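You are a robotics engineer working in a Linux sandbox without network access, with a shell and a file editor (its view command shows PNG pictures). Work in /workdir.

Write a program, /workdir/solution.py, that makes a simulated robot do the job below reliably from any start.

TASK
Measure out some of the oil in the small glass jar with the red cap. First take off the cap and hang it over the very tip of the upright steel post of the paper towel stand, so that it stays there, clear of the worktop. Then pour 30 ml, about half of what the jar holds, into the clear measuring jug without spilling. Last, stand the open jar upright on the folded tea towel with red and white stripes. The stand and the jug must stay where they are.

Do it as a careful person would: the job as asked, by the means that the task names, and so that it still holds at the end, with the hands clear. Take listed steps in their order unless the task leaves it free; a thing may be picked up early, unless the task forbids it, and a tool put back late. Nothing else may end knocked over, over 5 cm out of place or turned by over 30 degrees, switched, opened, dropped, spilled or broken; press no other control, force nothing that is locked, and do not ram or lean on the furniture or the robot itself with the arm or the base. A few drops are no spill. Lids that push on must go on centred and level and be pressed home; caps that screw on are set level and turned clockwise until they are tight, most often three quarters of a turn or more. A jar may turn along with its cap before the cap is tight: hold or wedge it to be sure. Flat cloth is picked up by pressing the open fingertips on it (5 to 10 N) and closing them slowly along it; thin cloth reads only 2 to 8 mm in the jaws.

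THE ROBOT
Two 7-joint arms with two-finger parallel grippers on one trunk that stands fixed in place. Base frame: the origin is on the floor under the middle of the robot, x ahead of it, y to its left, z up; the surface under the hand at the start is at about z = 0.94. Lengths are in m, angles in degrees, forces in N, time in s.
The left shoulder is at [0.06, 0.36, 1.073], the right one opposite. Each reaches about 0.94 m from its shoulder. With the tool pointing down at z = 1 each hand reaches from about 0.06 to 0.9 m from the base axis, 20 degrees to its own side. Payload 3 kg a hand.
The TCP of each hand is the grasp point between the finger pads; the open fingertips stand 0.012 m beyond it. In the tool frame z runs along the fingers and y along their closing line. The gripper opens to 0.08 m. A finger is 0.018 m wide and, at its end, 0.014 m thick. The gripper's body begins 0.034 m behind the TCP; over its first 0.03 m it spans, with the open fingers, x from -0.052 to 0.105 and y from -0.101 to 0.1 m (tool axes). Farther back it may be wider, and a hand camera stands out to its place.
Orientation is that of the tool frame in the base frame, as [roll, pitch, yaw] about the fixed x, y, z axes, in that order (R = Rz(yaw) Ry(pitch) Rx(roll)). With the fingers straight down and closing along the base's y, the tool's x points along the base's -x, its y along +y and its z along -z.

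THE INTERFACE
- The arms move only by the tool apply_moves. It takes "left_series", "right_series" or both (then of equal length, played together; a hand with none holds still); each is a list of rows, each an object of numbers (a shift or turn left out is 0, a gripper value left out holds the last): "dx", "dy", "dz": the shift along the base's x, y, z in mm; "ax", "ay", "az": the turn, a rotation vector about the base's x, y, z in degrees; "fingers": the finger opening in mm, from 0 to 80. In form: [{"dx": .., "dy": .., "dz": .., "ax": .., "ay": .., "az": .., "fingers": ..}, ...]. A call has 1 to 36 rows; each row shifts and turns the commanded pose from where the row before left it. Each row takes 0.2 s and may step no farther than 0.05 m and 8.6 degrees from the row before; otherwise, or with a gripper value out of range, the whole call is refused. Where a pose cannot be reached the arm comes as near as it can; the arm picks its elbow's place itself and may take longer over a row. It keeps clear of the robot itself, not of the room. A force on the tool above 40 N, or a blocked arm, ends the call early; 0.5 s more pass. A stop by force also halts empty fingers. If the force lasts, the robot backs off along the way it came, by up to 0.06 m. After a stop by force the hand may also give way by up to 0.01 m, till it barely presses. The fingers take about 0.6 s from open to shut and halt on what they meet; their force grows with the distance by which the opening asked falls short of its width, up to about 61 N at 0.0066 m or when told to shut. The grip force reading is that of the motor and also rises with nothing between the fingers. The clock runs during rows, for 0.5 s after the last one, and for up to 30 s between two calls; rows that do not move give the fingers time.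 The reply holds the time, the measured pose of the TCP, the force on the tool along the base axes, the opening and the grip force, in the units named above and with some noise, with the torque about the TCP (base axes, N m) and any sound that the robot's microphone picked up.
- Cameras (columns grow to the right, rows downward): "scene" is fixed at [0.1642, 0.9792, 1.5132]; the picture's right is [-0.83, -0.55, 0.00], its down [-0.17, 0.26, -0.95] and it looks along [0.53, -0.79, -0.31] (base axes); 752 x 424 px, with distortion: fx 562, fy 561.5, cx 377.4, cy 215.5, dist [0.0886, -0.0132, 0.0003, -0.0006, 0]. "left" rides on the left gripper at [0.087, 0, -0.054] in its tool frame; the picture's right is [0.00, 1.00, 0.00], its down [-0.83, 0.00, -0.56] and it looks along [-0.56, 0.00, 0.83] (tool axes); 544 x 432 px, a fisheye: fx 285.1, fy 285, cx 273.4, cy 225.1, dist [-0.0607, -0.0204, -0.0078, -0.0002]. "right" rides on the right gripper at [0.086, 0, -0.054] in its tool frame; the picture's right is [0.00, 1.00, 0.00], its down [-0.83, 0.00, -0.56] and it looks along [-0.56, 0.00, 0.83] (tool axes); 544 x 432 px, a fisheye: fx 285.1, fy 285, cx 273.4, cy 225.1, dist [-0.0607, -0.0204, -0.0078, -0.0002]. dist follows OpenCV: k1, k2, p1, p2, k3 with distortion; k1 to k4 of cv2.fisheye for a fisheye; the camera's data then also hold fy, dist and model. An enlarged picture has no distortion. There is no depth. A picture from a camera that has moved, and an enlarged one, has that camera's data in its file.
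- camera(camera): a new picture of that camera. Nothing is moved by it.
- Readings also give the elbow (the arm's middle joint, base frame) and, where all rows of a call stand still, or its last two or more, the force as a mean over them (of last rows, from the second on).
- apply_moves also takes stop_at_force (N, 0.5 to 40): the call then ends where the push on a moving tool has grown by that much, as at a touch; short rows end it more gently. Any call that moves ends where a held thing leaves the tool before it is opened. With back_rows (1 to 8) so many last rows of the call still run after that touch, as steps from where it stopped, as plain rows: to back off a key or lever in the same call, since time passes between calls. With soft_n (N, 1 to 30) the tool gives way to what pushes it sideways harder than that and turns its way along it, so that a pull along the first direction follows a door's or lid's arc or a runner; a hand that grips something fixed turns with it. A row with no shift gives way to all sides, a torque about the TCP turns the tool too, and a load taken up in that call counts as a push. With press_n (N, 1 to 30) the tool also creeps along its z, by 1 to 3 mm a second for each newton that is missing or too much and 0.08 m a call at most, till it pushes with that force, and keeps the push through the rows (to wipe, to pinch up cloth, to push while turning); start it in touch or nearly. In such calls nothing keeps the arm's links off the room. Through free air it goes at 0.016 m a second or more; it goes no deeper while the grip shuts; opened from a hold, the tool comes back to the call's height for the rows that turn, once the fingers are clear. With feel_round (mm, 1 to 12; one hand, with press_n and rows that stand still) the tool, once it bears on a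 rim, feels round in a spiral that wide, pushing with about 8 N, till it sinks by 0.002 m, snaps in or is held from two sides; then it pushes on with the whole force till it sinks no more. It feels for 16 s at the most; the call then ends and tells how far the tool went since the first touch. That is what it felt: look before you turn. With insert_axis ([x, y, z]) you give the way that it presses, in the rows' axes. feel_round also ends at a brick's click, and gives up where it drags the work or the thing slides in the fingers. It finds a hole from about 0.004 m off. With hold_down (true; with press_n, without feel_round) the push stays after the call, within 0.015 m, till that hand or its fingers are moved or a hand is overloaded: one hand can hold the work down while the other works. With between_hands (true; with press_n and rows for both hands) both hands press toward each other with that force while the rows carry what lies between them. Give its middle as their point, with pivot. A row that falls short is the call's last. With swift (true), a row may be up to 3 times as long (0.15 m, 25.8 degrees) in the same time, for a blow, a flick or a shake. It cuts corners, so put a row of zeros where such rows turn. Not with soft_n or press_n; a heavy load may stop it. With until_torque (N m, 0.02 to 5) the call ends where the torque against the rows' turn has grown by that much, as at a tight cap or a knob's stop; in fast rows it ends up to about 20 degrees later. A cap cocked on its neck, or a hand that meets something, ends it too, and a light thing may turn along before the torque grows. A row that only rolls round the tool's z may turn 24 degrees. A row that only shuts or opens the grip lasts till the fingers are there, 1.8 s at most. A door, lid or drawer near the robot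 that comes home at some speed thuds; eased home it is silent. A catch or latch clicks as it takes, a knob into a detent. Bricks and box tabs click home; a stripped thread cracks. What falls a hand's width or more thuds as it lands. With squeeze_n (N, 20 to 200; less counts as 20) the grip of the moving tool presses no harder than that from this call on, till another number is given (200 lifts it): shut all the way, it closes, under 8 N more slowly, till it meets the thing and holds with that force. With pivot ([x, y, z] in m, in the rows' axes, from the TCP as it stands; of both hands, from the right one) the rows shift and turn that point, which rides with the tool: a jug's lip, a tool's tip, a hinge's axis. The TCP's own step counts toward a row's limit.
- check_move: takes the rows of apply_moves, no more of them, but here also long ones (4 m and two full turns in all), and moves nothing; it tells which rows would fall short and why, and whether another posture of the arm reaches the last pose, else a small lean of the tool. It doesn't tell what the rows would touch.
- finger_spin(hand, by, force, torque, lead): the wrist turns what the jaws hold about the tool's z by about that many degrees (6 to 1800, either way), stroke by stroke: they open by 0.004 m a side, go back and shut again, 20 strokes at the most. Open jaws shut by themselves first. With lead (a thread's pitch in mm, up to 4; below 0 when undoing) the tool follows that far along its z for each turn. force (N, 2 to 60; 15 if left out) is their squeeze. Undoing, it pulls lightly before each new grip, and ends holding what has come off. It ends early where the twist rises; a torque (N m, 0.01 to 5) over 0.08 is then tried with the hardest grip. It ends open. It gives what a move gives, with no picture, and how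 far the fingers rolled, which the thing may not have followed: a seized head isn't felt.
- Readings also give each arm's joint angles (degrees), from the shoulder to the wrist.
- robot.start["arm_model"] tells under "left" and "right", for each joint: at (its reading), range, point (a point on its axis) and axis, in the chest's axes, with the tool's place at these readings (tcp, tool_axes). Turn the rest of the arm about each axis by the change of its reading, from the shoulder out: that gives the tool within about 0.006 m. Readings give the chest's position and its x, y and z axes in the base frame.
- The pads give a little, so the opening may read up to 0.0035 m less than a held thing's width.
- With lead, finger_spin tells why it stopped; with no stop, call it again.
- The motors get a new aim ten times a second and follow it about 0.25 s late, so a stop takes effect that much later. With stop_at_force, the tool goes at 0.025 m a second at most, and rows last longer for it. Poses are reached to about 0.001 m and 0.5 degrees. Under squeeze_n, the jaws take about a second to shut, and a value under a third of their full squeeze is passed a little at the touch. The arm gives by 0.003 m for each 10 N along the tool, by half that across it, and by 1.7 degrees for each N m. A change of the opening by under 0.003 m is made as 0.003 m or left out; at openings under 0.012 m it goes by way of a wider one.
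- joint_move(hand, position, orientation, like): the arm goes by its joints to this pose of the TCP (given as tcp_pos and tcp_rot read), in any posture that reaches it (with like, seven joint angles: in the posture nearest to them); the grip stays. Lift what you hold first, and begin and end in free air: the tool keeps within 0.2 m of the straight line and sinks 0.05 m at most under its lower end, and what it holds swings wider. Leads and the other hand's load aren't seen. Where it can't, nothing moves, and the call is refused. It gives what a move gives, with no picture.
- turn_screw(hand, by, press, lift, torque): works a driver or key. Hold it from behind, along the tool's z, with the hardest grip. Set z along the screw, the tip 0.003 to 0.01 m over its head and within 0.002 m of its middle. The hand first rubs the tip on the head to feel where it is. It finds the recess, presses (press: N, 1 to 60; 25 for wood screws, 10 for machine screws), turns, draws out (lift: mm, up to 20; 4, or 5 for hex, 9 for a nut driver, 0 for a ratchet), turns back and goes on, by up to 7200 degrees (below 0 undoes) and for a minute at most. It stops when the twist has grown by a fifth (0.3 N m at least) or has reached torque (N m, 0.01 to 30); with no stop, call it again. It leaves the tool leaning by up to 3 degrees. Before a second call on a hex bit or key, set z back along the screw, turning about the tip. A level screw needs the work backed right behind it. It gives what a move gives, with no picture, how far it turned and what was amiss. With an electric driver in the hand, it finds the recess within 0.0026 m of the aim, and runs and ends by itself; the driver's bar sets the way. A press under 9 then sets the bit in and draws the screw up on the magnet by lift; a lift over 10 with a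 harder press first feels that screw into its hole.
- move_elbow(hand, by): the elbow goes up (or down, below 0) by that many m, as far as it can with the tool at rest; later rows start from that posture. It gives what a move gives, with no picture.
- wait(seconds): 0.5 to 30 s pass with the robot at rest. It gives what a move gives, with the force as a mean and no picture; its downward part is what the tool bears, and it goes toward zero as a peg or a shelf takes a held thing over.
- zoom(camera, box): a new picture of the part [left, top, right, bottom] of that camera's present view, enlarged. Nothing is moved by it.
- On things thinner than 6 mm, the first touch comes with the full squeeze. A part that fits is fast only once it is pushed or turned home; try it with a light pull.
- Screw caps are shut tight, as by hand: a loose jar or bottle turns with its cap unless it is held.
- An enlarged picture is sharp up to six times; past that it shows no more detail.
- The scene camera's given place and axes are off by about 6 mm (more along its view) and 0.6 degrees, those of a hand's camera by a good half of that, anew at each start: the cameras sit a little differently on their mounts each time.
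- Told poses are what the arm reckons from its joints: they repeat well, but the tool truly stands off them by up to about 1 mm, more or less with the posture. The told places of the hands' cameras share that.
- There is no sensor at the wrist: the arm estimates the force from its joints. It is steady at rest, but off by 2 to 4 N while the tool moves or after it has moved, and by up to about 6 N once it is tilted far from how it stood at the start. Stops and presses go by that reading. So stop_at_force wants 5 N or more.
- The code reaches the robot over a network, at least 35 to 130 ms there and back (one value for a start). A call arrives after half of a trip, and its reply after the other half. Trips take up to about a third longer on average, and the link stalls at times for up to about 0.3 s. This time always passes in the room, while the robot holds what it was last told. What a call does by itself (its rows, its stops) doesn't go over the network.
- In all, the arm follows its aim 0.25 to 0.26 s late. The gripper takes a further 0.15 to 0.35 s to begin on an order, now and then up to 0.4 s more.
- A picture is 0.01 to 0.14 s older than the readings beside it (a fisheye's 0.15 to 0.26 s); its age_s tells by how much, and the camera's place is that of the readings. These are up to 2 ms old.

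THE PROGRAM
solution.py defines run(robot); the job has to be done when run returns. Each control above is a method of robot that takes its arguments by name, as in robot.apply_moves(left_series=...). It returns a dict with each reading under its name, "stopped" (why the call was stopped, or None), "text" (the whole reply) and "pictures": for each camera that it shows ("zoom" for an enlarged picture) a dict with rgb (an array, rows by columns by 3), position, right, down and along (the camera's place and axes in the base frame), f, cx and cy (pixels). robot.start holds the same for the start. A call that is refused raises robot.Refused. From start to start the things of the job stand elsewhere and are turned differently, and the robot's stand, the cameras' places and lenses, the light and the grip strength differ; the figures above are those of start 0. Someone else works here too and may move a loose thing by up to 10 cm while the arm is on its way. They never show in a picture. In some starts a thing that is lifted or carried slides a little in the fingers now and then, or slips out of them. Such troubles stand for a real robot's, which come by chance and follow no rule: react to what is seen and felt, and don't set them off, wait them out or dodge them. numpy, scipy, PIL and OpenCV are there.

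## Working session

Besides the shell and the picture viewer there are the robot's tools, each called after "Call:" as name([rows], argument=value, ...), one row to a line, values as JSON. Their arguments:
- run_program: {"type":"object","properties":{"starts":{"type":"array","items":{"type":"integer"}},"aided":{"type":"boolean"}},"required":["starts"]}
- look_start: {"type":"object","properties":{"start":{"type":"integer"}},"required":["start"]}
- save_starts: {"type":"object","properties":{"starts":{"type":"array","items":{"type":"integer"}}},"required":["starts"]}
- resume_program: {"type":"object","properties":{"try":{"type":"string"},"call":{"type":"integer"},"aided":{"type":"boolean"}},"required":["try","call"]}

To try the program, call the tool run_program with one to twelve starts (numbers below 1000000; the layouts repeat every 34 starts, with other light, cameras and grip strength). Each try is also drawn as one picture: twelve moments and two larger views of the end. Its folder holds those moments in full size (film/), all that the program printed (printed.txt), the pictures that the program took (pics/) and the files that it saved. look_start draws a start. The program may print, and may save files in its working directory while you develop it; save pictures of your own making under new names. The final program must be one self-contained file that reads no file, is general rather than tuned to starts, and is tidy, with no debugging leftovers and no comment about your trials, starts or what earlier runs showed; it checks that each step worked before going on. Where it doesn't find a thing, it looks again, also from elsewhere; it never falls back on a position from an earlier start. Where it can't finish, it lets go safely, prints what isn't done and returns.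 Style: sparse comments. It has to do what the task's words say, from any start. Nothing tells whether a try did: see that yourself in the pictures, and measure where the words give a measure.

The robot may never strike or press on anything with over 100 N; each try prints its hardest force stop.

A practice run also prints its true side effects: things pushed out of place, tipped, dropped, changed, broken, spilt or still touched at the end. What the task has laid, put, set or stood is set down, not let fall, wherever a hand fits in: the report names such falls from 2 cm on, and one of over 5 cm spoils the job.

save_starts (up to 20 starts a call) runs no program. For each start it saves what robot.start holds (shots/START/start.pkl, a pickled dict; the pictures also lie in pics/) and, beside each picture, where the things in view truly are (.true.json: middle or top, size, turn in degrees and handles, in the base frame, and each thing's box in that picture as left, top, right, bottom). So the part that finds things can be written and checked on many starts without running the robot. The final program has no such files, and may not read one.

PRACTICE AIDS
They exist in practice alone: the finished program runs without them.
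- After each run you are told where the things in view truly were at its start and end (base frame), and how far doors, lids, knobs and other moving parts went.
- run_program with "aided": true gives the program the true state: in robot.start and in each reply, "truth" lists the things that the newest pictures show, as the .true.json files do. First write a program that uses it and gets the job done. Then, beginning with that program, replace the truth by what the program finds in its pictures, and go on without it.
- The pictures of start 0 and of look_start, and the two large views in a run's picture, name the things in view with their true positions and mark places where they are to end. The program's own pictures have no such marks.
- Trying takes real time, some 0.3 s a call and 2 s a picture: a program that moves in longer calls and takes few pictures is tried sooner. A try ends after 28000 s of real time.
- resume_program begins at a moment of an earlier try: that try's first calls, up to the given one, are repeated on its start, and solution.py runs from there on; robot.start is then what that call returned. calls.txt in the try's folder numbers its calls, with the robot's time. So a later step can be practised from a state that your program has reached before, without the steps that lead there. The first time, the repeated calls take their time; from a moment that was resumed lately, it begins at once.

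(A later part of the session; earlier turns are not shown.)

```bash
cd /workdir; cat src/i_job.py
```

```text
# ---------------------------------------------------------------- the job

WANTED = 30.0
ML_PER_METRE = 1e6 * np.pi * OIL_RADIUS ** 2
# The height of the oil that stays in the jar when it is held at a tilt for five seconds.
KEPT_LEVELS, KEPT_AT_TILT = [0.008, 0.016, 0.022, 0.028, 0.0417, 0.066], [96, 91, 88, 85, 80, 71]
STATION = np.array([0.40, 0.0, 1.265])      # the jar's foot, where both hands work on it
GRIP_HEIGHT = {"left": 0.042, "right": 0.02}
BODY_TOP, NECK_GRIP, CAP_GRIP = 0.08, 0.099, 0.01


class Job(Hands):
    """Each step can be begun again from whatever a failed try has left."""

    def __init__(self, robot):
        super().__init__(robot)
        self.capper, self.holder = "right", "left"
        self.opened, self.full = False, None

    def prepare(self):
        """The right hand sees to the cap, unless the post is beyond it."""
        self.survey()
        self.home = self.cap - CAP_TOP * UP
        for hand, pitch in itertools.product(("right", "left"), (35, 22)):
            if self.choose(hand, self.hang_options(hand, pitch), ("post", "alone"), seeds=60):
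                self.capper, self.holder, self.hang_pitch = hand, OTHER[hand], pitch
                return
        raise Trouble("the post is out of reach")

    def bearer(self):
        for hand, load in self.held.items():
            if load.name == "jar":
                return hand
        raise Missing("the jar is no longer in a hand")

    def stand_by(self, hand):
        """Wait beside the station, looking at it."""
        options = []
        for swing in (0, -10, 10):
            axes = tool_axes(INWARD[hand] + swing, 0)
            place = STATION + GRIP_HEIGHT[hand] * UP
            options.append((abs(swing) / 20, [(place - 0.12 * axes[:, 2], axes), (place, axes)]))
        self.reach(hand, options, ("hand",))

    def show_jar(self, hand):
        """Hold the jar upright at the station."""
        axes = tool_axes(INWARD[hand], 0)
        place = STATION - axes @ self.held[hand].base
        if gap(self.told[hand], (place, axes))[0] > 0.02:
            self.reach(hand, [(0, [(place - 0.05 * axes[:, 2], axes), (place, axes)])], ("hand",))
        self.slide(hand, (place, axes))

    def sight_jar(self, hand):
        """Look at the open jar, which may have slid down in the other hand. Gives its foot and the picture."""
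        foot = self.base(OTHER[hand])
        for size in (0.14, 0.2):
            picture = self.look(hand, foot + 0.055 * UP, size)
            seen, fit = fit_ring(picture, foot)
            if fit > 0.45:
                self.hold(OTHER[hand], "jar", np.r_[foot[:2], seen[2]])
                return seen, picture
        return None, None

    def take_jar(self, hand, height, radius):
        foot = self.base(OTHER[hand])
        place = foot + height * UP + 0.002 * self.told[hand][1][:, 2]
        if not self.approach(hand, place) or not self.shut_on(hand, radius):
            raise Trouble(f"the {hand} hand could not take the jar")
        self.hold(hand, "jar", foot)
        self.let_go(OTHER[hand])

    def pass_jar(self, hand):
        """This hand takes the jar by its body, if the other has it."""
        if self.bearer() == hand:
            return
        self.back_off(hand, 0.05)
        self.show_jar(OTHER[hand])
        self.stand_by(hand)
        self.sight_jar(hand)
        free = [h for h in np.arange(0.016, 0.067, 0.001) if abs(h - self.grip_height(OTHER[hand])) > 0.0235]
        self.take_jar(hand, min(free, key=lambda h: abs(h - GRIP_HEIGHT[hand])), JAR_RADIUS)
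        self.back_off(OTHER[hand])

    # ------------------------------------------------------------ opening the jar

    def open_jar(self):
        if not self.held:
            self.pick_jar()
        if self.holder not in self.held:
            self.give_to_holder()
        self.unscrew()

    def pick_jar(self):
        hand = self.capper
        self.park(self.holder)
        for _ in range(5):
            if self.last_seen is not None:
                self.find_jar([], hand, self.last_seen)
            self.last_seen = self.cap
            if self.jar_axis[2] < 0.5:
                self.right_jar()
            elif self.grip_from_above():
                self.hold(hand, "jar", self.cap - CAP_TOP * UP)
                del self.columns["jar"]
                self.shift(hand, 0.02 * UP, step=0.004)
                self.shift(hand, 0.06 * UP)
                return
        raise Trouble("the jar could not be picked up")

    def grip_from_above(self):
        hand = self.capper
        place, facing, options = self.cap - CAP_GRIP * UP, self.facing(hand, self.cap), []
        for pitch, swing, side in itertools.product((90, 70, 55), range(-140, 141, 20), (-90, 90)):
            first, axes = tool_axes(facing + swing + side, pitch), tool_axes(facing + swing, pitch)
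            options.append(((90 - pitch) / 20 + (abs(swing) + abs(swing + side)) / 300,
                            [(place - 0.08 * first[:, 2], first), (place - 0.08 * axes[:, 2], axes), (place, axes)]))
        _, second, _ = self.reach(hand, options, ("jar",))
        if not self.centre_cap(hand, second) or not self.approach(hand, self.cap - CAP_GRIP * UP):
            return False
        top = self.see_cap(hand, self.cap, SHUT_CAP, 0.006 * LEVEL, 0.5)
        if top is not None and np.linalg.norm(top - self.cap) < 0.005 and self.shut_on(hand, CAP_RADIUS):
            return True
        self.let_go(hand)
        self.slide(hand, second)
        return False

    def right_jar(self):
        """Stand the fallen jar where it stood. If the grip does not allow that, lay it there, cap first."""
        hand, way = self.capper, self.jar_axis
        slants = ((60, 180), (70, 0), (50, 180), (90, 0), (70, 180), (90, 180), (110, 0), (110, 180))
        grips = [(rank / 3 - 60 * min(along, 0), along * way, tool_axes(azimuth_of(-way), pitch) @ turn(UP, roll))
                 for along in (0.004, -0.045, -0.075) for rank, (pitch, roll) in enumerate(slants)]
        self.take_fallen(hand, "jar", self.cap - SHUT_CAP[2] / 2 * way, way, grips)
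        toward = heading(self.facing(hand, self.home) + 180)
        lying = [(6 - turn(UP, swing) @ way @ toward, turn(UP, swing) @ self.told[hand][1])
                 for swing in range(-180, 180, 30)]
        self.set_down(hand, self.home, self.upright_turns(hand, self.held[hand].axis) + lying)
        self.last_seen = self.home

    def present(self, swings):
        """Bring the jar, held by its cap, to the station."""
        hand = self.capper
        options, now = [], self.told[hand][1]
        for penalty, swing in swings:
            axes = turn(UP, swing) @ righting(now @ self.held[hand].axis) @ now
            place = STATION - axes @ self.held[hand].base
            options.append((penalty, [(place, axes), (place - 0.04 * axes[:, 2], axes)]))
        self.reach(hand, options)

    def hanging_foot(self):
        """The foot of the jar that hangs by its cap, which may have slid down in the fingers."""
        hand = self.capper
        top = self.see_cap(hand, self.base(hand) + (CAP_TOP - 0.004) * UP, SHUT_CAP, [0.012 * UP], 0.25)
        if top is not None:
            self.hold(hand, "jar", top - CAP_TOP * UP)
        return self.base(hand)

    def give_to_holder(self):
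        """The label is turned to the left hand's side, so that the right camera will see the oil."""
        hand = self.holder
        inward = INWARD[self.capper] + 90 - azimuth_of(self.told[self.capper][1][:, 1])
        self.present([(abs(swing) / 100, inward + swing) for swing in range(-180, 180, 30)])
        for tolerance in (20, 30, 45, 181):
            self.stand_by(hand)
            foot = self.hanging_foot()
            label, seen, shown = fit_label(self.look(hand, foot + 0.055 * UP, 0.13), foot)
            wrong = (INWARD["right"] - label + 180) % 360 - 180
            if abs(wrong) < tolerance:
                break
            self.present([(abs(swing) / 20, wrong + swing) for swing in range(-45, 46, 15)])
        if shown > 0.5:
            self.lens_shift[hand] += (foot - seen) @ self.told[hand][1]
        self.take_jar(hand, GRIP_HEIGHT[hand], JAR_RADIUS)

    def unscrew(self):
        """The cap is left resting loose on the jar, to be taken again from the side."""
        hand = self.capper
        top = self.base(self.holder) + CAP_TOP * UP
        self.back_off(hand, 0.04)
        options = [(abs(swing) / 300, [(top + 0.035 * UP, tool_axes(INWARD[hand] + swing, 90)),
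                                       (top - 0.005 * UP, tool_axes(INWARD[hand] + swing, 90)),
                                       (top - 0.005 * UP, tool_axes(INWARD[hand] + swing + 90, 90))])
                   for swing in range(-180, 180, 30)]
        axes = self.reach(hand, options, ("hand",))[0][1]
        top = self.see_cap(hand, top, SHUT_CAP, np.diag([0.008, 0.008, 0.016]))
        if top is None or not self.approach(hand, top - 0.005 * UP) or not self.shut_on(hand, CAP_RADIUS):
            raise Trouble("the cap could not be gripped")
        self.hold(self.holder, "jar", top - CAP_TOP * UP)
        self.slide(hand, (self.told[hand][0], turn(UP, 70) @ axes), swing=4)
        for _ in range(4):
            self.call("finger_spin", hand=hand, by=-720, lead=-3, force=GENTLE)
            self.told[hand] = self.pose(hand)
            if self.shut_on(hand, CAP_RADIUS, GENTLE) and not self.feel(hand, 0.012 * UP, 14):
                break
        else:
            raise Trouble("the cap did not come off")
        self.opened = True
        self.feel(hand, -0.03 * UP, 6)
        self.let_go(hand, 70)
        self.back_off(hand, 0.06)

    # ------------------------------------------------------------ hanging up the cap

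    def hang(self):
        """A cap that has fallen goes back on the jar first, where it can be turned over and gripped anew."""
        hand = self.capper
        self.bearer()
        for _ in range(5):
            seated = hand not in self.held or self.rest_cap()
            if not self.take_cap(self.hang_pitch if seated else 0):
                self.fetch_cap()
            elif seated:
                return self.hang_cap()
            else:
                self.hold(hand, "cap", self.base(hand) + CAP_HEIGHT * UP, -UP)
        raise Trouble("the cap could not be gripped the right way up")

    def take_cap(self, pitch):
        """Take the loose cap off the jar from the side. False if it is not there."""
        hand, pictures = self.capper, []
        self.show_jar(self.holder)
        top, now = self.base(self.holder) + LOOSE_CAP_TOP * UP, azimuth_of(self.told[hand][1][:, 1]) - 90
        self.reach(hand, [(abs(swing) / 100, [(top + 0.055 * UP, tool_axes(now + swing, 90))])
                          for swing in range(-180, 180, 30)], ("hand",))
        top = self.see_cap(hand, top, LOOSE_CAP, np.diag([0.008, 0.008, 0.016]), 0.5, pictures)
        if top is None:
            return False
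        options = []
        for swing in (0, -20, 20, -40, 40):
            axes, place = tool_axes(INWARD[hand] + swing, pitch), top - 0.007 * UP
            options.append((abs(swing) / 60, [(place - 0.07 * axes[:, 2], axes), (place, axes),
                                              (place + 0.04 * UP, axes)]))
        self.reach(hand, options, ("hand",))
        top = self.see_cap(hand, top, LOOSE_CAP, 0.008 * np.eye(3), 0.55, pictures)
        if top is None:
            return False
        self.hold(self.holder, "jar", np.r_[top[:2], self.base(self.holder)[2]])
        if not self.approach(hand, top - 0.007 * UP) or not self.shut_on(hand, CAP_RADIUS, GENTLE):
            raise Trouble("the loose cap could not be gripped")
        self.hold(hand, "cap", top - CAP_HEIGHT * UP)
        self.shift(hand, 0.04 * UP, step=0.005)
        self.back_off(hand, 0.06)
        return True

    def fetch_cap(self):
        hand = self.capper
        self.draw_back()
        self.park(self.holder)
        middle, axis = self.search("cap", lambda p: find_cap(p, self.free_places(), "cap"), 0.7, [], hand,
                                   self.last_seen)
        facing, standing = self.facing(hand, middle), axis[2] > 0.5
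        azimuths = facing + np.arange(-180, 180, 30) if standing else azimuth_of(axis) + np.array([0, 180])
        grips = [(abs(pitch - 90) / 20 - heading(azimuth) @ heading(facing), 0.008 * UP * standing,
                  tool_axes(azimuth, pitch)) for azimuth in azimuths for pitch in (90, 70, 110, 55)]
        self.take_fallen(hand, "cap", middle, axis, grips)
        self.park(hand)

    def rest_cap(self):
        """Set the cap on the jar's mouth. Tells whether it sank over the neck, as it does the right way up."""
        hand = self.capper
        self.show_jar(self.holder)
        mouth = self.base(self.holder) + JAR_HEIGHT * UP
        self.lower_onto(hand, mouth, self.upright_turns(hand, self.held[hand].axis), ("hand",))
        on_rim = self.told[hand]
        if self.base(hand)[2] > mouth[2] - 0.006:
            self.call("apply_moves", **{hand + "_series": [{}, {}]}, press_n=8, feel_round=5, insert_axis=[0, 0, -1])
            self.told[hand] = self.pose(hand)
        seated = self.base(hand)[2] <= mouth[2] - 0.006
        if not seated:
            self.slide(hand, on_rim)
        self.let_go(hand, 70)
        self.back_off(hand, 0.06)
        return seated

    def across_loop(self, azimuth):
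        return 0 if self.loop is None else abs(np.sin(np.radians(azimuth - self.loop)))

    def hang_options(self, hand, pitch):
        """The cap balances best if the jaws, which centre it, close across the loop's plane."""
        options, tip = [], self.tip
        for swing in range(-75, 76, 15):
            azimuth = self.facing(hand, tip) + swing
            axes, back = tool_axes(azimuth, pitch), tip + 0.03 * UP - 0.06 * heading(azimuth)
            places = [back + 0.035 * axes[:, 1], back, back - 0.035 * axes[:, 1], tip + 0.025 * UP,
                      tip - 0.007 * UP, tip - 0.007 * UP - 0.07 * axes[:, 2]]
            options.append((abs(swing) / 100 + 2 * self.across_loop(azimuth) ** 2, [(p, axes) for p in places]))
        return options

    def hang_cap(self):
        hand = self.capper
        for _ in range(5):
            first_look = self.loop is None
            poses = self.reach(hand, self.hang_options(hand, self.hang_pitch), ("post",))
            if not self.see_post(hand, poses[:3]):
                self.find_post([], hand, self.tip)
            elif not first_look or self.across_loop(azimuth_of(poses[0][1][:, 2])) < 0.6:
                break
        else:
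            raise Trouble("the tip of the post was not seen")
        top = self.see_cap(hand, self.base(hand) + (CAP_HEIGHT - 0.002) * UP, LOOSE_CAP, [0.008 * UP], 0.3)
        if top is not None:
            self.hold(hand, "cap", top - CAP_HEIGHT * UP)
        self.shift(hand, self.tip + 0.014 * UP - self.base(hand))
        if not self.feel(hand, -0.038 * UP, 6) or self.base(hand)[2] > self.tip[2] - 0.011:
            self.shift(hand, 0.04 * UP)
            raise Trouble("the cap did not go over the tip")
        self.let_go(hand, 60)
        self.last_seen = self.tip
        self.back_off(hand, 0.07)
        if not self.cap_hangs(hand):
            raise Trouble("the cap did not stay on the post")
        self.grip(hand, 80)

    # ------------------------------------------------------------ pouring

    def pour(self):
        """Pour a little short, measure, and top up."""
        self.pass_jar("left")
        level = self.measure_oil(0.05 if self.full is None else self.full - 0.012)
        self.full = self.full or level
        goal, bias, spare = self.full - WANTED / ML_PER_METRE, 0.0, 0.005
        for _ in range(6):
            if (level - goal) * ML_PER_METRE < 1.5:
                break
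            if self.grip_height("left") > 0.056:
                self.pass_jar("right")
                self.pass_jar("left")
            tilt = np.interp(goal + spare, KEPT_LEVELS, KEPT_AT_TILT) + bias
            self.tip_jar(tilt)
            level = self.measure_oil(goal + spare)
            bias, spare = tilt - np.interp(level, KEPT_LEVELS, KEPT_AT_TILT), 0.0003
        poured = (self.full - level) * ML_PER_METRE
        if abs(poured - WANTED) > 3:
            raise Trouble(f"{poured:.0f} ml were poured")
        print(f"Poured {poured:.1f} ml.")

    def measure_oil(self, expected):
        """The height of the oil in the jar, seen by the right camera from just below it."""
        self.show_jar("left")
        for swing in (0, 0, -20, 20):
            foot, options = self.base("left"), []
            for aside in (0, -10, 10):
                azimuth = INWARD["right"] + swing + aside
                eye = foot + (expected - 0.012) * UP - 0.17 * heading(azimuth)
                options.append((abs(aside) / 20, [(eye - tool_axes(azimuth, 34) @ LENS, tool_axes(azimuth, 34))]))
            self.reach("right", options)
            self.call("wait", seconds=1.5)
            seen, picture = self.sight_jar("right")
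            if seen is None:
                continue
            level, fit = fit_level(picture, seen, expected - 0.016, min(expected + 0.02, 0.068))
            if fit > 0.12:
                if 0.003 < seen[2] + level - picture["position"][2] < 0.024:
                    return level
                expected = level
        raise Trouble("the oil's level was not seen")

    def pour_pose(self, azimuth, tilt, away=0.0):
        """The left hand's pose that has the jar's lip over the jug and all of the jar above the rim."""
        _, foot, axis = self.held["left"]
        axes = tool_axes(azimuth, tilt)
        lip = foot + JAR_HEIGHT * axis + NECK_RADIUS * np.cross([0, 1, 0], axis)
        height = 0.019 + JAR_HEIGHT * max(0, np.cos(np.radians(tilt))) + away
        return self.jug - (0.008 + away / 3) * heading(azimuth) + height * UP - axes @ lip, axes

    def tip_jar(self, tilt):
        """Hold the jar over the jug at this tilt, once the jug has been seen to be there."""
        self.back_off("left", 0.05)
        for attempt in range(3):
            facing = self.facing("left", self.jug)
            options = [(abs(swing + 45) / 200,
                        [self.pour_pose(facing + swing, t, away)
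                         for t, away in ((25, 0.1), (55, 0.13), (55, 0), (75, 0), (95, 0))])
                       for swing in range(-120, 121, 15)]
            hover, high, low, _, _ = self.reach("left", options, ("jug",))
            self.slide("left", high)
            if attempt == 2 or self.jug_stayed("left"):
                break
            self.slide("left", hover)
            self.find_jug([], "left", self.jug)
        azimuth = azimuth_of(hover[1][:, 2])
        self.slide("left", low)
        if not self.play("left", [self.pour_pose(azimuth, t) for t in np.linspace(55, tilt, int(tilt / 1.5) - 35)]):
            self.call("wait", seconds=5)
        self.slide("left", low, swing=4)
        self.slide("left", hover)

    # ------------------------------------------------------------ standing the jar

    def stand(self):
        if self.grip_height(self.bearer()) < BODY_TOP:
            self.pass_jar("right")
            self.take_neck(self.towel_pitch())
        self.stand_jar()

    def towel_pitch(self):
        plans = [(self.choose("left", self.towel_options(pitch), ("worktop",)), pitch) for pitch in (50, 42, 60)]
        plans = [(best[0] + abs(pitch - 50) / 30, pitch) for best, pitch in plans if best is not None]
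        if not plans:
            raise Trouble("the towel is out of reach")
        return min(plans)[1]

    def take_neck(self, pitch):
        """The left hand takes the jar by its top, slanting, so that it can come down to the worktop."""
        self.show_jar("right")
        place, options = self.base("right") + NECK_GRIP * UP, []
        for swing in (0, -20, 20, -40, 40):
            axes = tool_axes(INWARD["left"] + swing, pitch)
            options.append((abs(swing) / 60, [(place - 0.07 * axes[:, 2], axes), (place, axes)]))
        self.reach("left", options, ("hand",))
        self.sight_jar("left")
        self.take_jar("left", NECK_GRIP, NECK_RADIUS if self.opened else CAP_RADIUS)
        self.back_off("right", 0.12)

    def towel_options(self, pitch):
        options = []
        facing = self.facing("left", self.towel)
        for along, across in itertools.product((0, 0.015, 0.03, 0.045, 0.06), (0, -0.025, 0.025)):
            shift = across * heading(facing + 90) - along * heading(facing)
            if (np.abs(shift @ self.towel_axes)[:2] > TOWEL_HALF - JAR_RADIUS - 0.01).any():
                continue
            for swing in (0, -15, 15, -30, 30, -45, 45):
                axes, place = tool_axes(facing + swing, pitch), self.towel + shift + NECK_GRIP * UP
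                places = [place + 0.16 * UP - 0.1 * heading(facing + swing), place + 0.11 * UP, place,
                          place - 0.035 * axes[:, 2], place - 0.035 * axes[:, 2] + 0.08 * UP]
                options.append((30 * np.linalg.norm(shift) + abs(swing) / 200, [(p, axes) for p in places]))
        return options

    def stand_jar(self):
        pitch = np.degrees(np.arcsin(-self.held["left"].axis[2]))
        for attempt in range(3):
            _, above, down, _, _ = self.reach("left", self.towel_options(pitch), ("worktop",))
            if attempt == 2 or self.towel_stayed("left"):
                break
            self.find_towel([], "left", self.towel)
        self.slide("left", above)
        self.touch_down("left", down)
        foot = np.r_[self.base("left")[:2], self.towel[2]]
        self.let_go("left", 60)
        self.back_off("left", 0.035)
        self.shift("left", 0.04 * UP)
        picture = self.look("left", foot + 0.06 * UP, 0.14)
        self.shift("left", 0.06 * UP)
        if fit_label(picture, foot)[2] < 0.25 and fit_ring(picture, foot)[1] < 0.35:
            raise Missing("the jar was not seen standing")

    # ------------------------------------------------------------ the whole

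    def lay_cap_down(self):
        hand = self.capper
        if hand in self.held and self.held[hand].name == "cap":
            facing = self.facing(hand, self.home)
            self.set_down(hand, self.home, [(abs(pitch - 90) / 10 + abs(swing) / 200, tool_axes(facing + swing, pitch))
                                            for pitch in (90, 70) for swing in range(-90, 91, 30)])
            self.park(hand)

    def put_jar_back(self):
        if any(load.name == "jar" for load in self.held.values()):
            if self.grip_height(self.bearer()) < BODY_TOP:
                self.pass_jar("right")
                self.take_neck(60)
            hand = self.bearer()
            self.set_down(hand, self.home, self.upright_turns(hand, self.held[hand].axis))

    def attempt(self, task, step):
        for _ in range(4):
            try:
                step()
                return True
            except Trouble as trouble:
                reason = trouble
            self.draw_back()
            if isinstance(reason, Missing):
                break
        print(f"Not done: {task} ({reason}).")
        return False

    def run(self):
        if self.attempt("finding the things", self.prepare) and self.attempt("taking off the cap", self.open_jar):
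            self.attempt("hanging the cap on the post", self.hang)
            self.attempt("putting the cap down", self.lay_cap_down)
            self.attempt("pouring 30 ml into the jug", self.pour)
            self.attempt("standing the jar on the towel", self.stand)
        else:
            print("Not done: hanging up the cap, pouring the oil, standing the jar on the towel.")
        self.attempt("putting the jar down", self.put_jar_back)
```

```bash
cd /workdir; cat src/a_geom.py src/b_arm.py src/c_cam.py src/d_plan.py
```

```text
"""Uncap the oil jar, hang the cap on the post, pour 30 ml into the jug, stand the jar on the towel."""
import collections
import contextlib
import itertools
import warnings

import cv2
import numpy as np
from scipy import ndimage, optimize
from scipy.sparse import csgraph
from scipy.spatial import distance
from scipy.spatial.transform import Rotation

UP = np.array([0.0, 0.0, 1.0])
OTHER = {"left": "right", "right": "left"}


class Trouble(Exception):
    """A step could not be done."""


class Missing(Trouble):
    """A thing is gone, so that another try is of no use."""


# ---------------------------------------------------------------- geometry

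def unit(v):
    v = np.asarray(v, float)
    return v / np.linalg.norm(v, axis=-1, keepdims=True)


def heading(azimuth):
    a = np.radians(azimuth)
    return np.stack([np.cos(a), np.sin(a), 0 * a], -1)


def azimuth_of(v):
    return float(np.degrees(np.arctan2(v[1], v[0])))


def turn(axis, degrees):
    return Rotation.from_rotvec(unit(axis) * np.radians(degrees)).as_matrix()


def righting(axis):
    """The least turn that brings a direction upright."""
    return turn(np.cross(axis, UP) + [1e-9, 0, 0], np.degrees(np.arccos(np.clip(axis[2], -1, 1))))


def tool_axes(azimuth, pitch):
    """Fingers pointing along azimuth and pitched down, closing level, camera on the lower side."""
    z = heading(azimuth) * np.cos(np.radians(pitch)) - UP * np.sin(np.radians(pitch))
    y = heading(azimuth + 90)
    return np.column_stack([np.cross(y, z), y, z])


def between(a, b, share):
    """The pose that lies a share of the way from pose a to pose b."""
    w = Rotation.from_matrix(b[1] @ a[1].T).as_rotvec()
    return a[0] + share * (b[0] - a[0]), Rotation.from_rotvec(share * w).as_matrix() @ a[1]


def gap(a, b):
    """Distance in m and angle in degrees between two poses."""
    return np.linalg.norm(b[0] - a[0]), np.degrees(Rotation.from_matrix(b[1] @ a[1].T).magnitude())


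# ---------------------------------------------------------------- arm model

STRAIGHT_UP = np.radians([0, 0, 0, 0, 0, 180, 0])
# Link number, centre from the shoulder with the arm straight up, radius.
LINK_BALLS = np.array([
    [2, 0, 0, .12, .06], [2, 0, 0, .17, .06],
    [3, 0, 0, .22, .06], [3, .03, .02, .27, .058], [3, .083, .06, .316, .056], [3, .083, .01, .316, .056],
    [4, .083, -.06, .316, .056], [4, .03, -.015, .37, .058], [4, 0, 0, .42, .06],
    [5, 0, 0, .47, .058], [5, 0, .04, .52, .05], [5, 0, .075, .57, .038], [5, 0, .085, .63, .04],
    [5, 0, .082, .7, .05], [5, 0, .035, .7, .054],
    [6, 0, -.005, .7, .05], [6, .045, 0, .69, .05], [6, .088, 0, .735, .046], [6, .088, 0, .69, .048]])
# Centre in the tool frame and radius; the last four are the fingers.
HAND_BALLS = np.array(
    [[0, y, z, .027] for y in (-.078, -.04, 0, .04, .078) for z in (-.056, -.08)]
    + [[0, 0, -.125, .047], [0, 0, -.16, .047], [0, .062, -.122, .028], [0, -.062, -.122, .028],
       [-.036, 0, -.058, .025], [.09, 0, -.057, .02], [.06, 0, -.078, .013],
       [0, .047, 0, .013], [0, -.047, 0, .013], [0, .053, -.02, .016], [0, -.053, -.02, .016]])


class Arm:
    """Kinematics of one arm; every method takes a stack of postures in radians."""

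    def __init__(self, start, hand):
        model = start["arm_model"][hand]
        axes, origin = np.array(start["chest axes"]).T, np.array(start["chest position"])
        self.limits = np.radians(model["range"]).T
        self.at = np.radians(model["at"])
        self.points = np.array(model["point"]) @ axes.T + origin
        self.axes = unit(np.array(model["axis"]) @ axes.T)
        self.tcp = axes @ model["tcp"] + origin
        self.tool = Rotation.from_matrix(axes @ np.array(model["tool_axes"]).T).as_matrix()
        self.shoulder = self.points[0]
        R, t = self.links(STRAIGHT_UP)
        link = LINK_BALLS[:, 0].astype(int)
        centres = np.einsum("sji,sj->si", R[0, link], LINK_BALLS[:, 1:4] + self.shoulder - t[0, link])
        self.ball_link = np.r_[link, np.full(len(HAND_BALLS), 7)]
        self.ball_at = np.vstack([centres, HAND_BALLS[:, :3] @ self.tool.T + self.tcp])
        self.radii = np.r_[LINK_BALLS[:, 4], HAND_BALLS[:, 3]]

    def links(self, q):
        q = np.atleast_2d(q)
        R, t = [np.tile(np.eye(3), (len(q), 1, 1))], [np.zeros((len(q), 3))]
        for point, axis, angle in zip(self.points, self.axes, (q - self.at).T):
            K = np.cross(np.eye(3), axis)
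            r = np.eye(3) + np.sin(angle)[:, None, None] * K + (1 - np.cos(angle))[:, None, None] * (K @ K)
            t.append(t[-1] + np.einsum("nij,nj->ni", R[-1], point - r @ point))
            R.append(R[-1] @ r)
        return np.stack(R, 1), np.stack(t, 1)

    def pose(self, q):
        R, t = self.links(q)
        return R[:, 7] @ self.tcp + t[:, 7], R[:, 7] @ self.tool

    def balls(self, q):
        R, t = self.links(q)
        return np.einsum("nsij,sj->nsi", R[:, self.ball_link], self.ball_at) + t[:, self.ball_link]

    def solve(self, pose, seeds, steps=60):
        """The postures nearest to the seeds that give the pose, and which of them truly do."""
        q = np.array(np.atleast_2d(seeds), float)
        low, high = self.limits[0] + 0.05, self.limits[1] - 0.05
        for _ in range(steps):
            R, t = self.links(q)
            tcp = R[:, 7] @ self.tcp + t[:, 7]
            twist = Rotation.from_matrix(pose[1] @ (R[:, 7] @ self.tool).transpose(0, 2, 1)).as_rotvec()
            miss = np.hstack([pose[0] - tcp, 0.3 * twist])
            good = np.linalg.norm(miss, axis=1) < 3e-4
            if good.all():
                break
            axes = np.einsum("nkij,kj->nki", R[:, :7], self.axes)
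            points = np.einsum("nkij,kj->nki", R[:, :7], self.points) + t[:, :7]
            J = np.concatenate([np.cross(axes, tcp[:, None] - points), 0.3 * axes], axis=2)
            step = (J @ np.linalg.solve(J.transpose(0, 2, 1) @ J + 2e-4 * np.eye(6), miss[..., None]))[..., 0]
            step *= np.minimum(1, 0.35 / (np.abs(step).max(1, keepdims=True) + 1e-9))
            q = np.clip(q + step * ~good[:, None], low, high)
        return q, good

    def follow(self, q, poses):
        """The postures along straight moves through the poses, and which of the runs get through."""
        q = np.atleast_2d(q)
        last = tuple(x[0] for x in self.pose(q[:1]))
        path, good = [q], np.ones(len(q), bool)
        for pose in poses:
            distance, angle = gap(last, pose)
            count = int(max(distance / 0.025, angle / 8)) + 1
            for share in np.arange(1, count + 1) / count:
                q, reached = self.solve(between(last, pose, share), q, steps=10)
                good &= reached
                path.append(q)
            last = pose
        return np.stack(path, 1), good

    def slack(self, q):
        """How far the nearest joint is from its limit."""
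        return np.minimum(q - self.limits[0], self.limits[1] - q).min(-1)


# ---------------------------------------------------------------- pictures

def project(picture, points):
    """Pixel places of points; those behind the camera fall far outside."""
    d = np.asarray(points, float) - picture["position"]
    x, y, z = d @ picture["right"], d @ picture["down"], d @ picture["along"]
    k = picture.get("dist")
    if picture.get("model") == "fisheye":
        r = np.hypot(x, y) + 1e-12
        t = np.arctan2(r, z)
        seen = t < 1.15
        scale = t * np.polyval([k[3], k[2], k[1], k[0], 1], t * t) / r
    else:
        seen = z > 0.5 * np.hypot(x, y) if k is not None else z > 1e-3
        scale = 1 / np.maximum(z, 1e-3)
        if k is not None:
            scale = scale * np.polyval([k[4], k[1], k[0], 1], (x * x + y * y) * scale ** 2)
    u = picture["cx"] + picture["f"] * x * scale
    v = picture["cy"] + picture.get("fy", picture["f"]) * y * scale
    return np.where(seen[..., None], np.stack([u, v], -1), -1e4)


def sample(picture, points, image=None):
    """Colours at a two-dimensional array of points, nan where the picture shows nothing."""
    image = picture["rgb"] if image is None else image
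    uv = project(picture, points).astype(np.float32)
    return cv2.remap(image.astype(np.float32), uv[..., 0], uv[..., 1], cv2.INTER_LINEAR,
                     borderValue=(np.nan,) * 4)


def level_grid(centre, half, step, z):
    """Points of a level square; rows run along x and columns along y."""
    ticks = np.arange(-round(half / step), round(half / step) + 1) * step
    x, y = np.meshgrid(centre[0] + ticks, centre[1] + ticks, indexing="ij")
    return np.dstack([x, y, np.full_like(x, z)])


def unhidden(picture, image):
    """The image with nan where the robot, its load or the lens's rim is in the way."""
    hidden = np.zeros(image.shape, np.uint8)
    for centre, radius in zip(*picture["balls"]):
        span = np.linalg.norm(centre - picture["position"])
        u, v = project(picture, centre)
        if span > 1.2 * radius and u > -1e3:
            cv2.circle(hidden, (int(u), int(v)), int(picture["f"] * np.arcsin(radius / span)), 1, -1)
    rows, columns = np.indices(image.shape)
    hidden[np.hypot(columns - picture["cx"], rows - picture["cy"]) > 0.93 * picture["f"]] = 1
    return np.where(hidden, np.nan, image)

# ---------------------------------------------------------------- planning

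WORKTOP = 0.94
# The island's furniture, from the worktop's front corner: x range, y range, top.
FURNITURE = np.array([[0.495, 1.10, -3.0, 0.105, 1.14],     # raised bar
                      [0.055, 0.39, -0.84, -0.39, 1.08],    # dish rack
                      [0.000, 0.50, -3.0, -0.84, 1.35]])    # pots and tap
MAST = (-0.05, 0.0, 0.045, 1.7)
LEAST_ROOM = 0.008
GOOD_ROOM = 0.04
LEAST_UPRIGHT = np.cos(np.radians(35))
ELBOW_UP = np.radians([15, -15, 0])


class Planner:
    """Chooses postures and paths that keep clear of the room and of the other arm."""

    def __init__(self, start):
        self.arms = {hand: Arm(start, hand) for hand in OTHER}
        self.q = {hand: np.radians(start[hand + "_joint angles"]) for hand in OTHER}
        self.load = {hand: np.zeros((0, 4)) for hand in OTHER}
        self.island = None
        self.columns = {"mast": [MAST]}      # name: rows of x, y, radius, top
        self.random = np.random.default_rng(1)

    def balls(self, hand, q):
        arm, load = self.arms[hand], self.load[hand]
        tcp, axes = arm.pose(q)
        held = tcp[:, None] + np.einsum("nij,sj->nsi", axes, load[:, :3])
        return np.hstack([arm.balls(q), held]), np.r_[arm.radii, load[:, 3]]

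    def room(self, hand, q, meeting=()):
        """The least clearance of each posture. What is named in meeting may touch fingers and load."""
        arm = self.arms[hand]
        at, radii = self.balls(hand, q)
        body = slice(0, len(arm.radii) - 4)
        z = at[..., 2]

        def least(name, distance):
            return (distance - radii)[:, body if name in meeting else slice(None)].min(1)

        def outside(*excess):
            excess = np.stack(excess)
            return np.linalg.norm(np.maximum(excess, 0), axis=0) + np.minimum(excess.max(0), 0)

        found = [least("worktop", z - WORKTOP)]
        if self.island is not None:
            x, y = np.moveaxis((at - self.island[0]) @ self.island[1], -1, 0)[:2]
            found += [least("furniture", outside(np.maximum(x0 - x, x - x1), np.maximum(y0 - y, y - y1), z - top))
                      for x0, x1, y0, y1, top in FURNITURE]
        for name, columns in self.columns.items():
            found += [least(name, outside(np.hypot(at[..., 0] - x, at[..., 1] - y) - radius, z - top))
                      for x, y, radius, top in columns]
        if "alone" not in meeting:
            others, other_radii = self.balls(OTHER[hand], self.q[OTHER[hand]])
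            if "hand" in meeting:
                others, other_radii = others[:, body], other_radii[body]
            apart = distance.cdist(at.reshape(-1, 3), others[0]) - other_radii
            found.append(least("hand", apart.min(1).reshape(z.shape)))
        trunk = arm.shoulder - np.outer([0, 0.1, 0.2], UP)
        far = np.r_[arm.ball_link, np.full(len(self.load[hand]), 7)] >= 6
        own = np.concatenate([at[:, :3], np.broadcast_to(trunk, (len(at), 3, 3))], axis=1)
        apart = np.linalg.norm(at[:, far, None] - own[:, None], axis=-1) - radii[far, None] - 0.075
        return np.min(found + [apart.min((1, 2))], axis=0)

    def seeds(self, hand, count):
        arm = self.arms[hand]
        spread = self.random.uniform(-1, 1, (count, 7)) * np.radians([70, 45, 70, 45, 120, 50, 150])
        return np.vstack([self.q[hand], spread + np.radians([20, 0, 0, 90, 0, 60, -45])]).clip(*arm.limits)

    def choose(self, hand, options, meeting=(), seeds=24):
        """Of (penalty, poses) options, the best one and the posture to begin its straight moves in."""
        arm, best = self.arms[hand], None
        for index in sorted(range(len(options)), key=lambda i: options[i][0]):
            penalty, poses = options[index]
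            if best is not None and penalty >= best[0]:
                break
            if max(np.linalg.norm(p - arm.shoulder) for p, _ in poses) > 0.945:
                continue
            q, good = arm.solve(poses[-1], self.seeds(hand, seeds), steps=40)
            q = q[good & (q[:, 3] > np.radians(36))]
            if len(q):
                q = q[self.room(hand, q, meeting) > LEAST_ROOM]
            if not len(q):
                continue
            path, good = arm.follow(q, poses[-2::-1])
            room = self.room(hand, path.reshape(-1, 7), meeting).reshape(path.shape[:2]).min(1)
            good &= (room > LEAST_ROOM) & (path[..., 3].min(1) > np.radians(36))
            cost = (penalty + 3 * np.maximum(0, 1 - room / GOOD_ROOM) ** 2
                    + 2 * np.maximum(0, 1 - arm.slack(path).min(1) / 0.3) ** 2
                    + 0.15 * np.linalg.norm(path[:, -1] - self.q[hand], axis=1)
                    + 0.25 * np.square(path[:, -1, :3] - ELBOW_UP).sum(1))
            for i in np.flatnonzero(good):
                if best is None or cost[i] < best[0]:
                    best = (cost[i], index, path[i, -1], room[i])
        return best

    def route(self, hand, goal, upright=None):
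        """Postures that lead to the goal by straight moves of the joints, with a load's axis kept upright."""
        ends = np.array([self.q[hand], goal])
        at_ends = self.room(hand, ends) - 0.004

        def rise(q):
            return (self.arms[hand].pose(q)[1] @ upright)[:, 2].min()

        def free(a, b, margin):
            q = np.linspace(a, b, int(np.abs(b - a).max() / 0.04) + 2)
            if upright is not None and rise(q) < min(LEAST_UPRIGHT, rise(ends) - 0.02):
                return False
            need = (at_ends + 0.04 * np.abs(q[:, None] - ends).max(-1)).min(1)
            return (self.room(hand, q) >= np.minimum(margin, need)).all()

        for margin, count in ((0.04, 0), (0.04, 8), (0.025, 20), (0.012, 40)):
            vias = self.vias(hand, ends, upright, count)
            nodes = np.vstack([ends, vias[self.room(hand, vias) > margin]]) if len(vias) else ends
            lengths, checked = distance.cdist(nodes, nodes) + 0.5, set()
            while len(checked) < 300:
                before = csgraph.dijkstra(lengths, indices=0, return_predecessors=True)[1]
                if before[1] < 0:
                    break
                path = [1]
                while path[0]:
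                    path.insert(0, before[path[0]])
                for edge in set(zip(path, path[1:])) - checked:
                    checked.add(edge)
                    if not free(*nodes[list(edge)], margin):
                        lengths[edge] = 0
                        break
                else:
                    return list(nodes[path[1:]])
        return None

    def vias(self, hand, ends, upright, count):
        """Postures between two others, with the hand drawn up and back."""
        arm, found = self.arms[hand], [np.zeros((0, 7))]
        for q in np.repeat(np.linspace(*ends, 5), count, axis=0):
            tcp, axes = (x[0] for x in arm.pose(q))
            if upright is not None:
                axes = righting(axes @ upright) @ axes
            up, back, inward = self.random.uniform(0, 1, 3) ** 2
            tcp = tcp + 0.2 * up * UP - 0.1 * back * axes[:, 2] + 0.25 * inward * (arm.shoulder - tcp)
            pose = tcp + self.random.normal(0, 0.02, 3), turn(UP, self.random.normal(0, 12)) @ axes
            q, good = arm.solve(pose, q + self.random.normal(0, 0.15, (2, 7)), steps=20)
            found.append(q[good][:1])
        return np.vstack(found)
```

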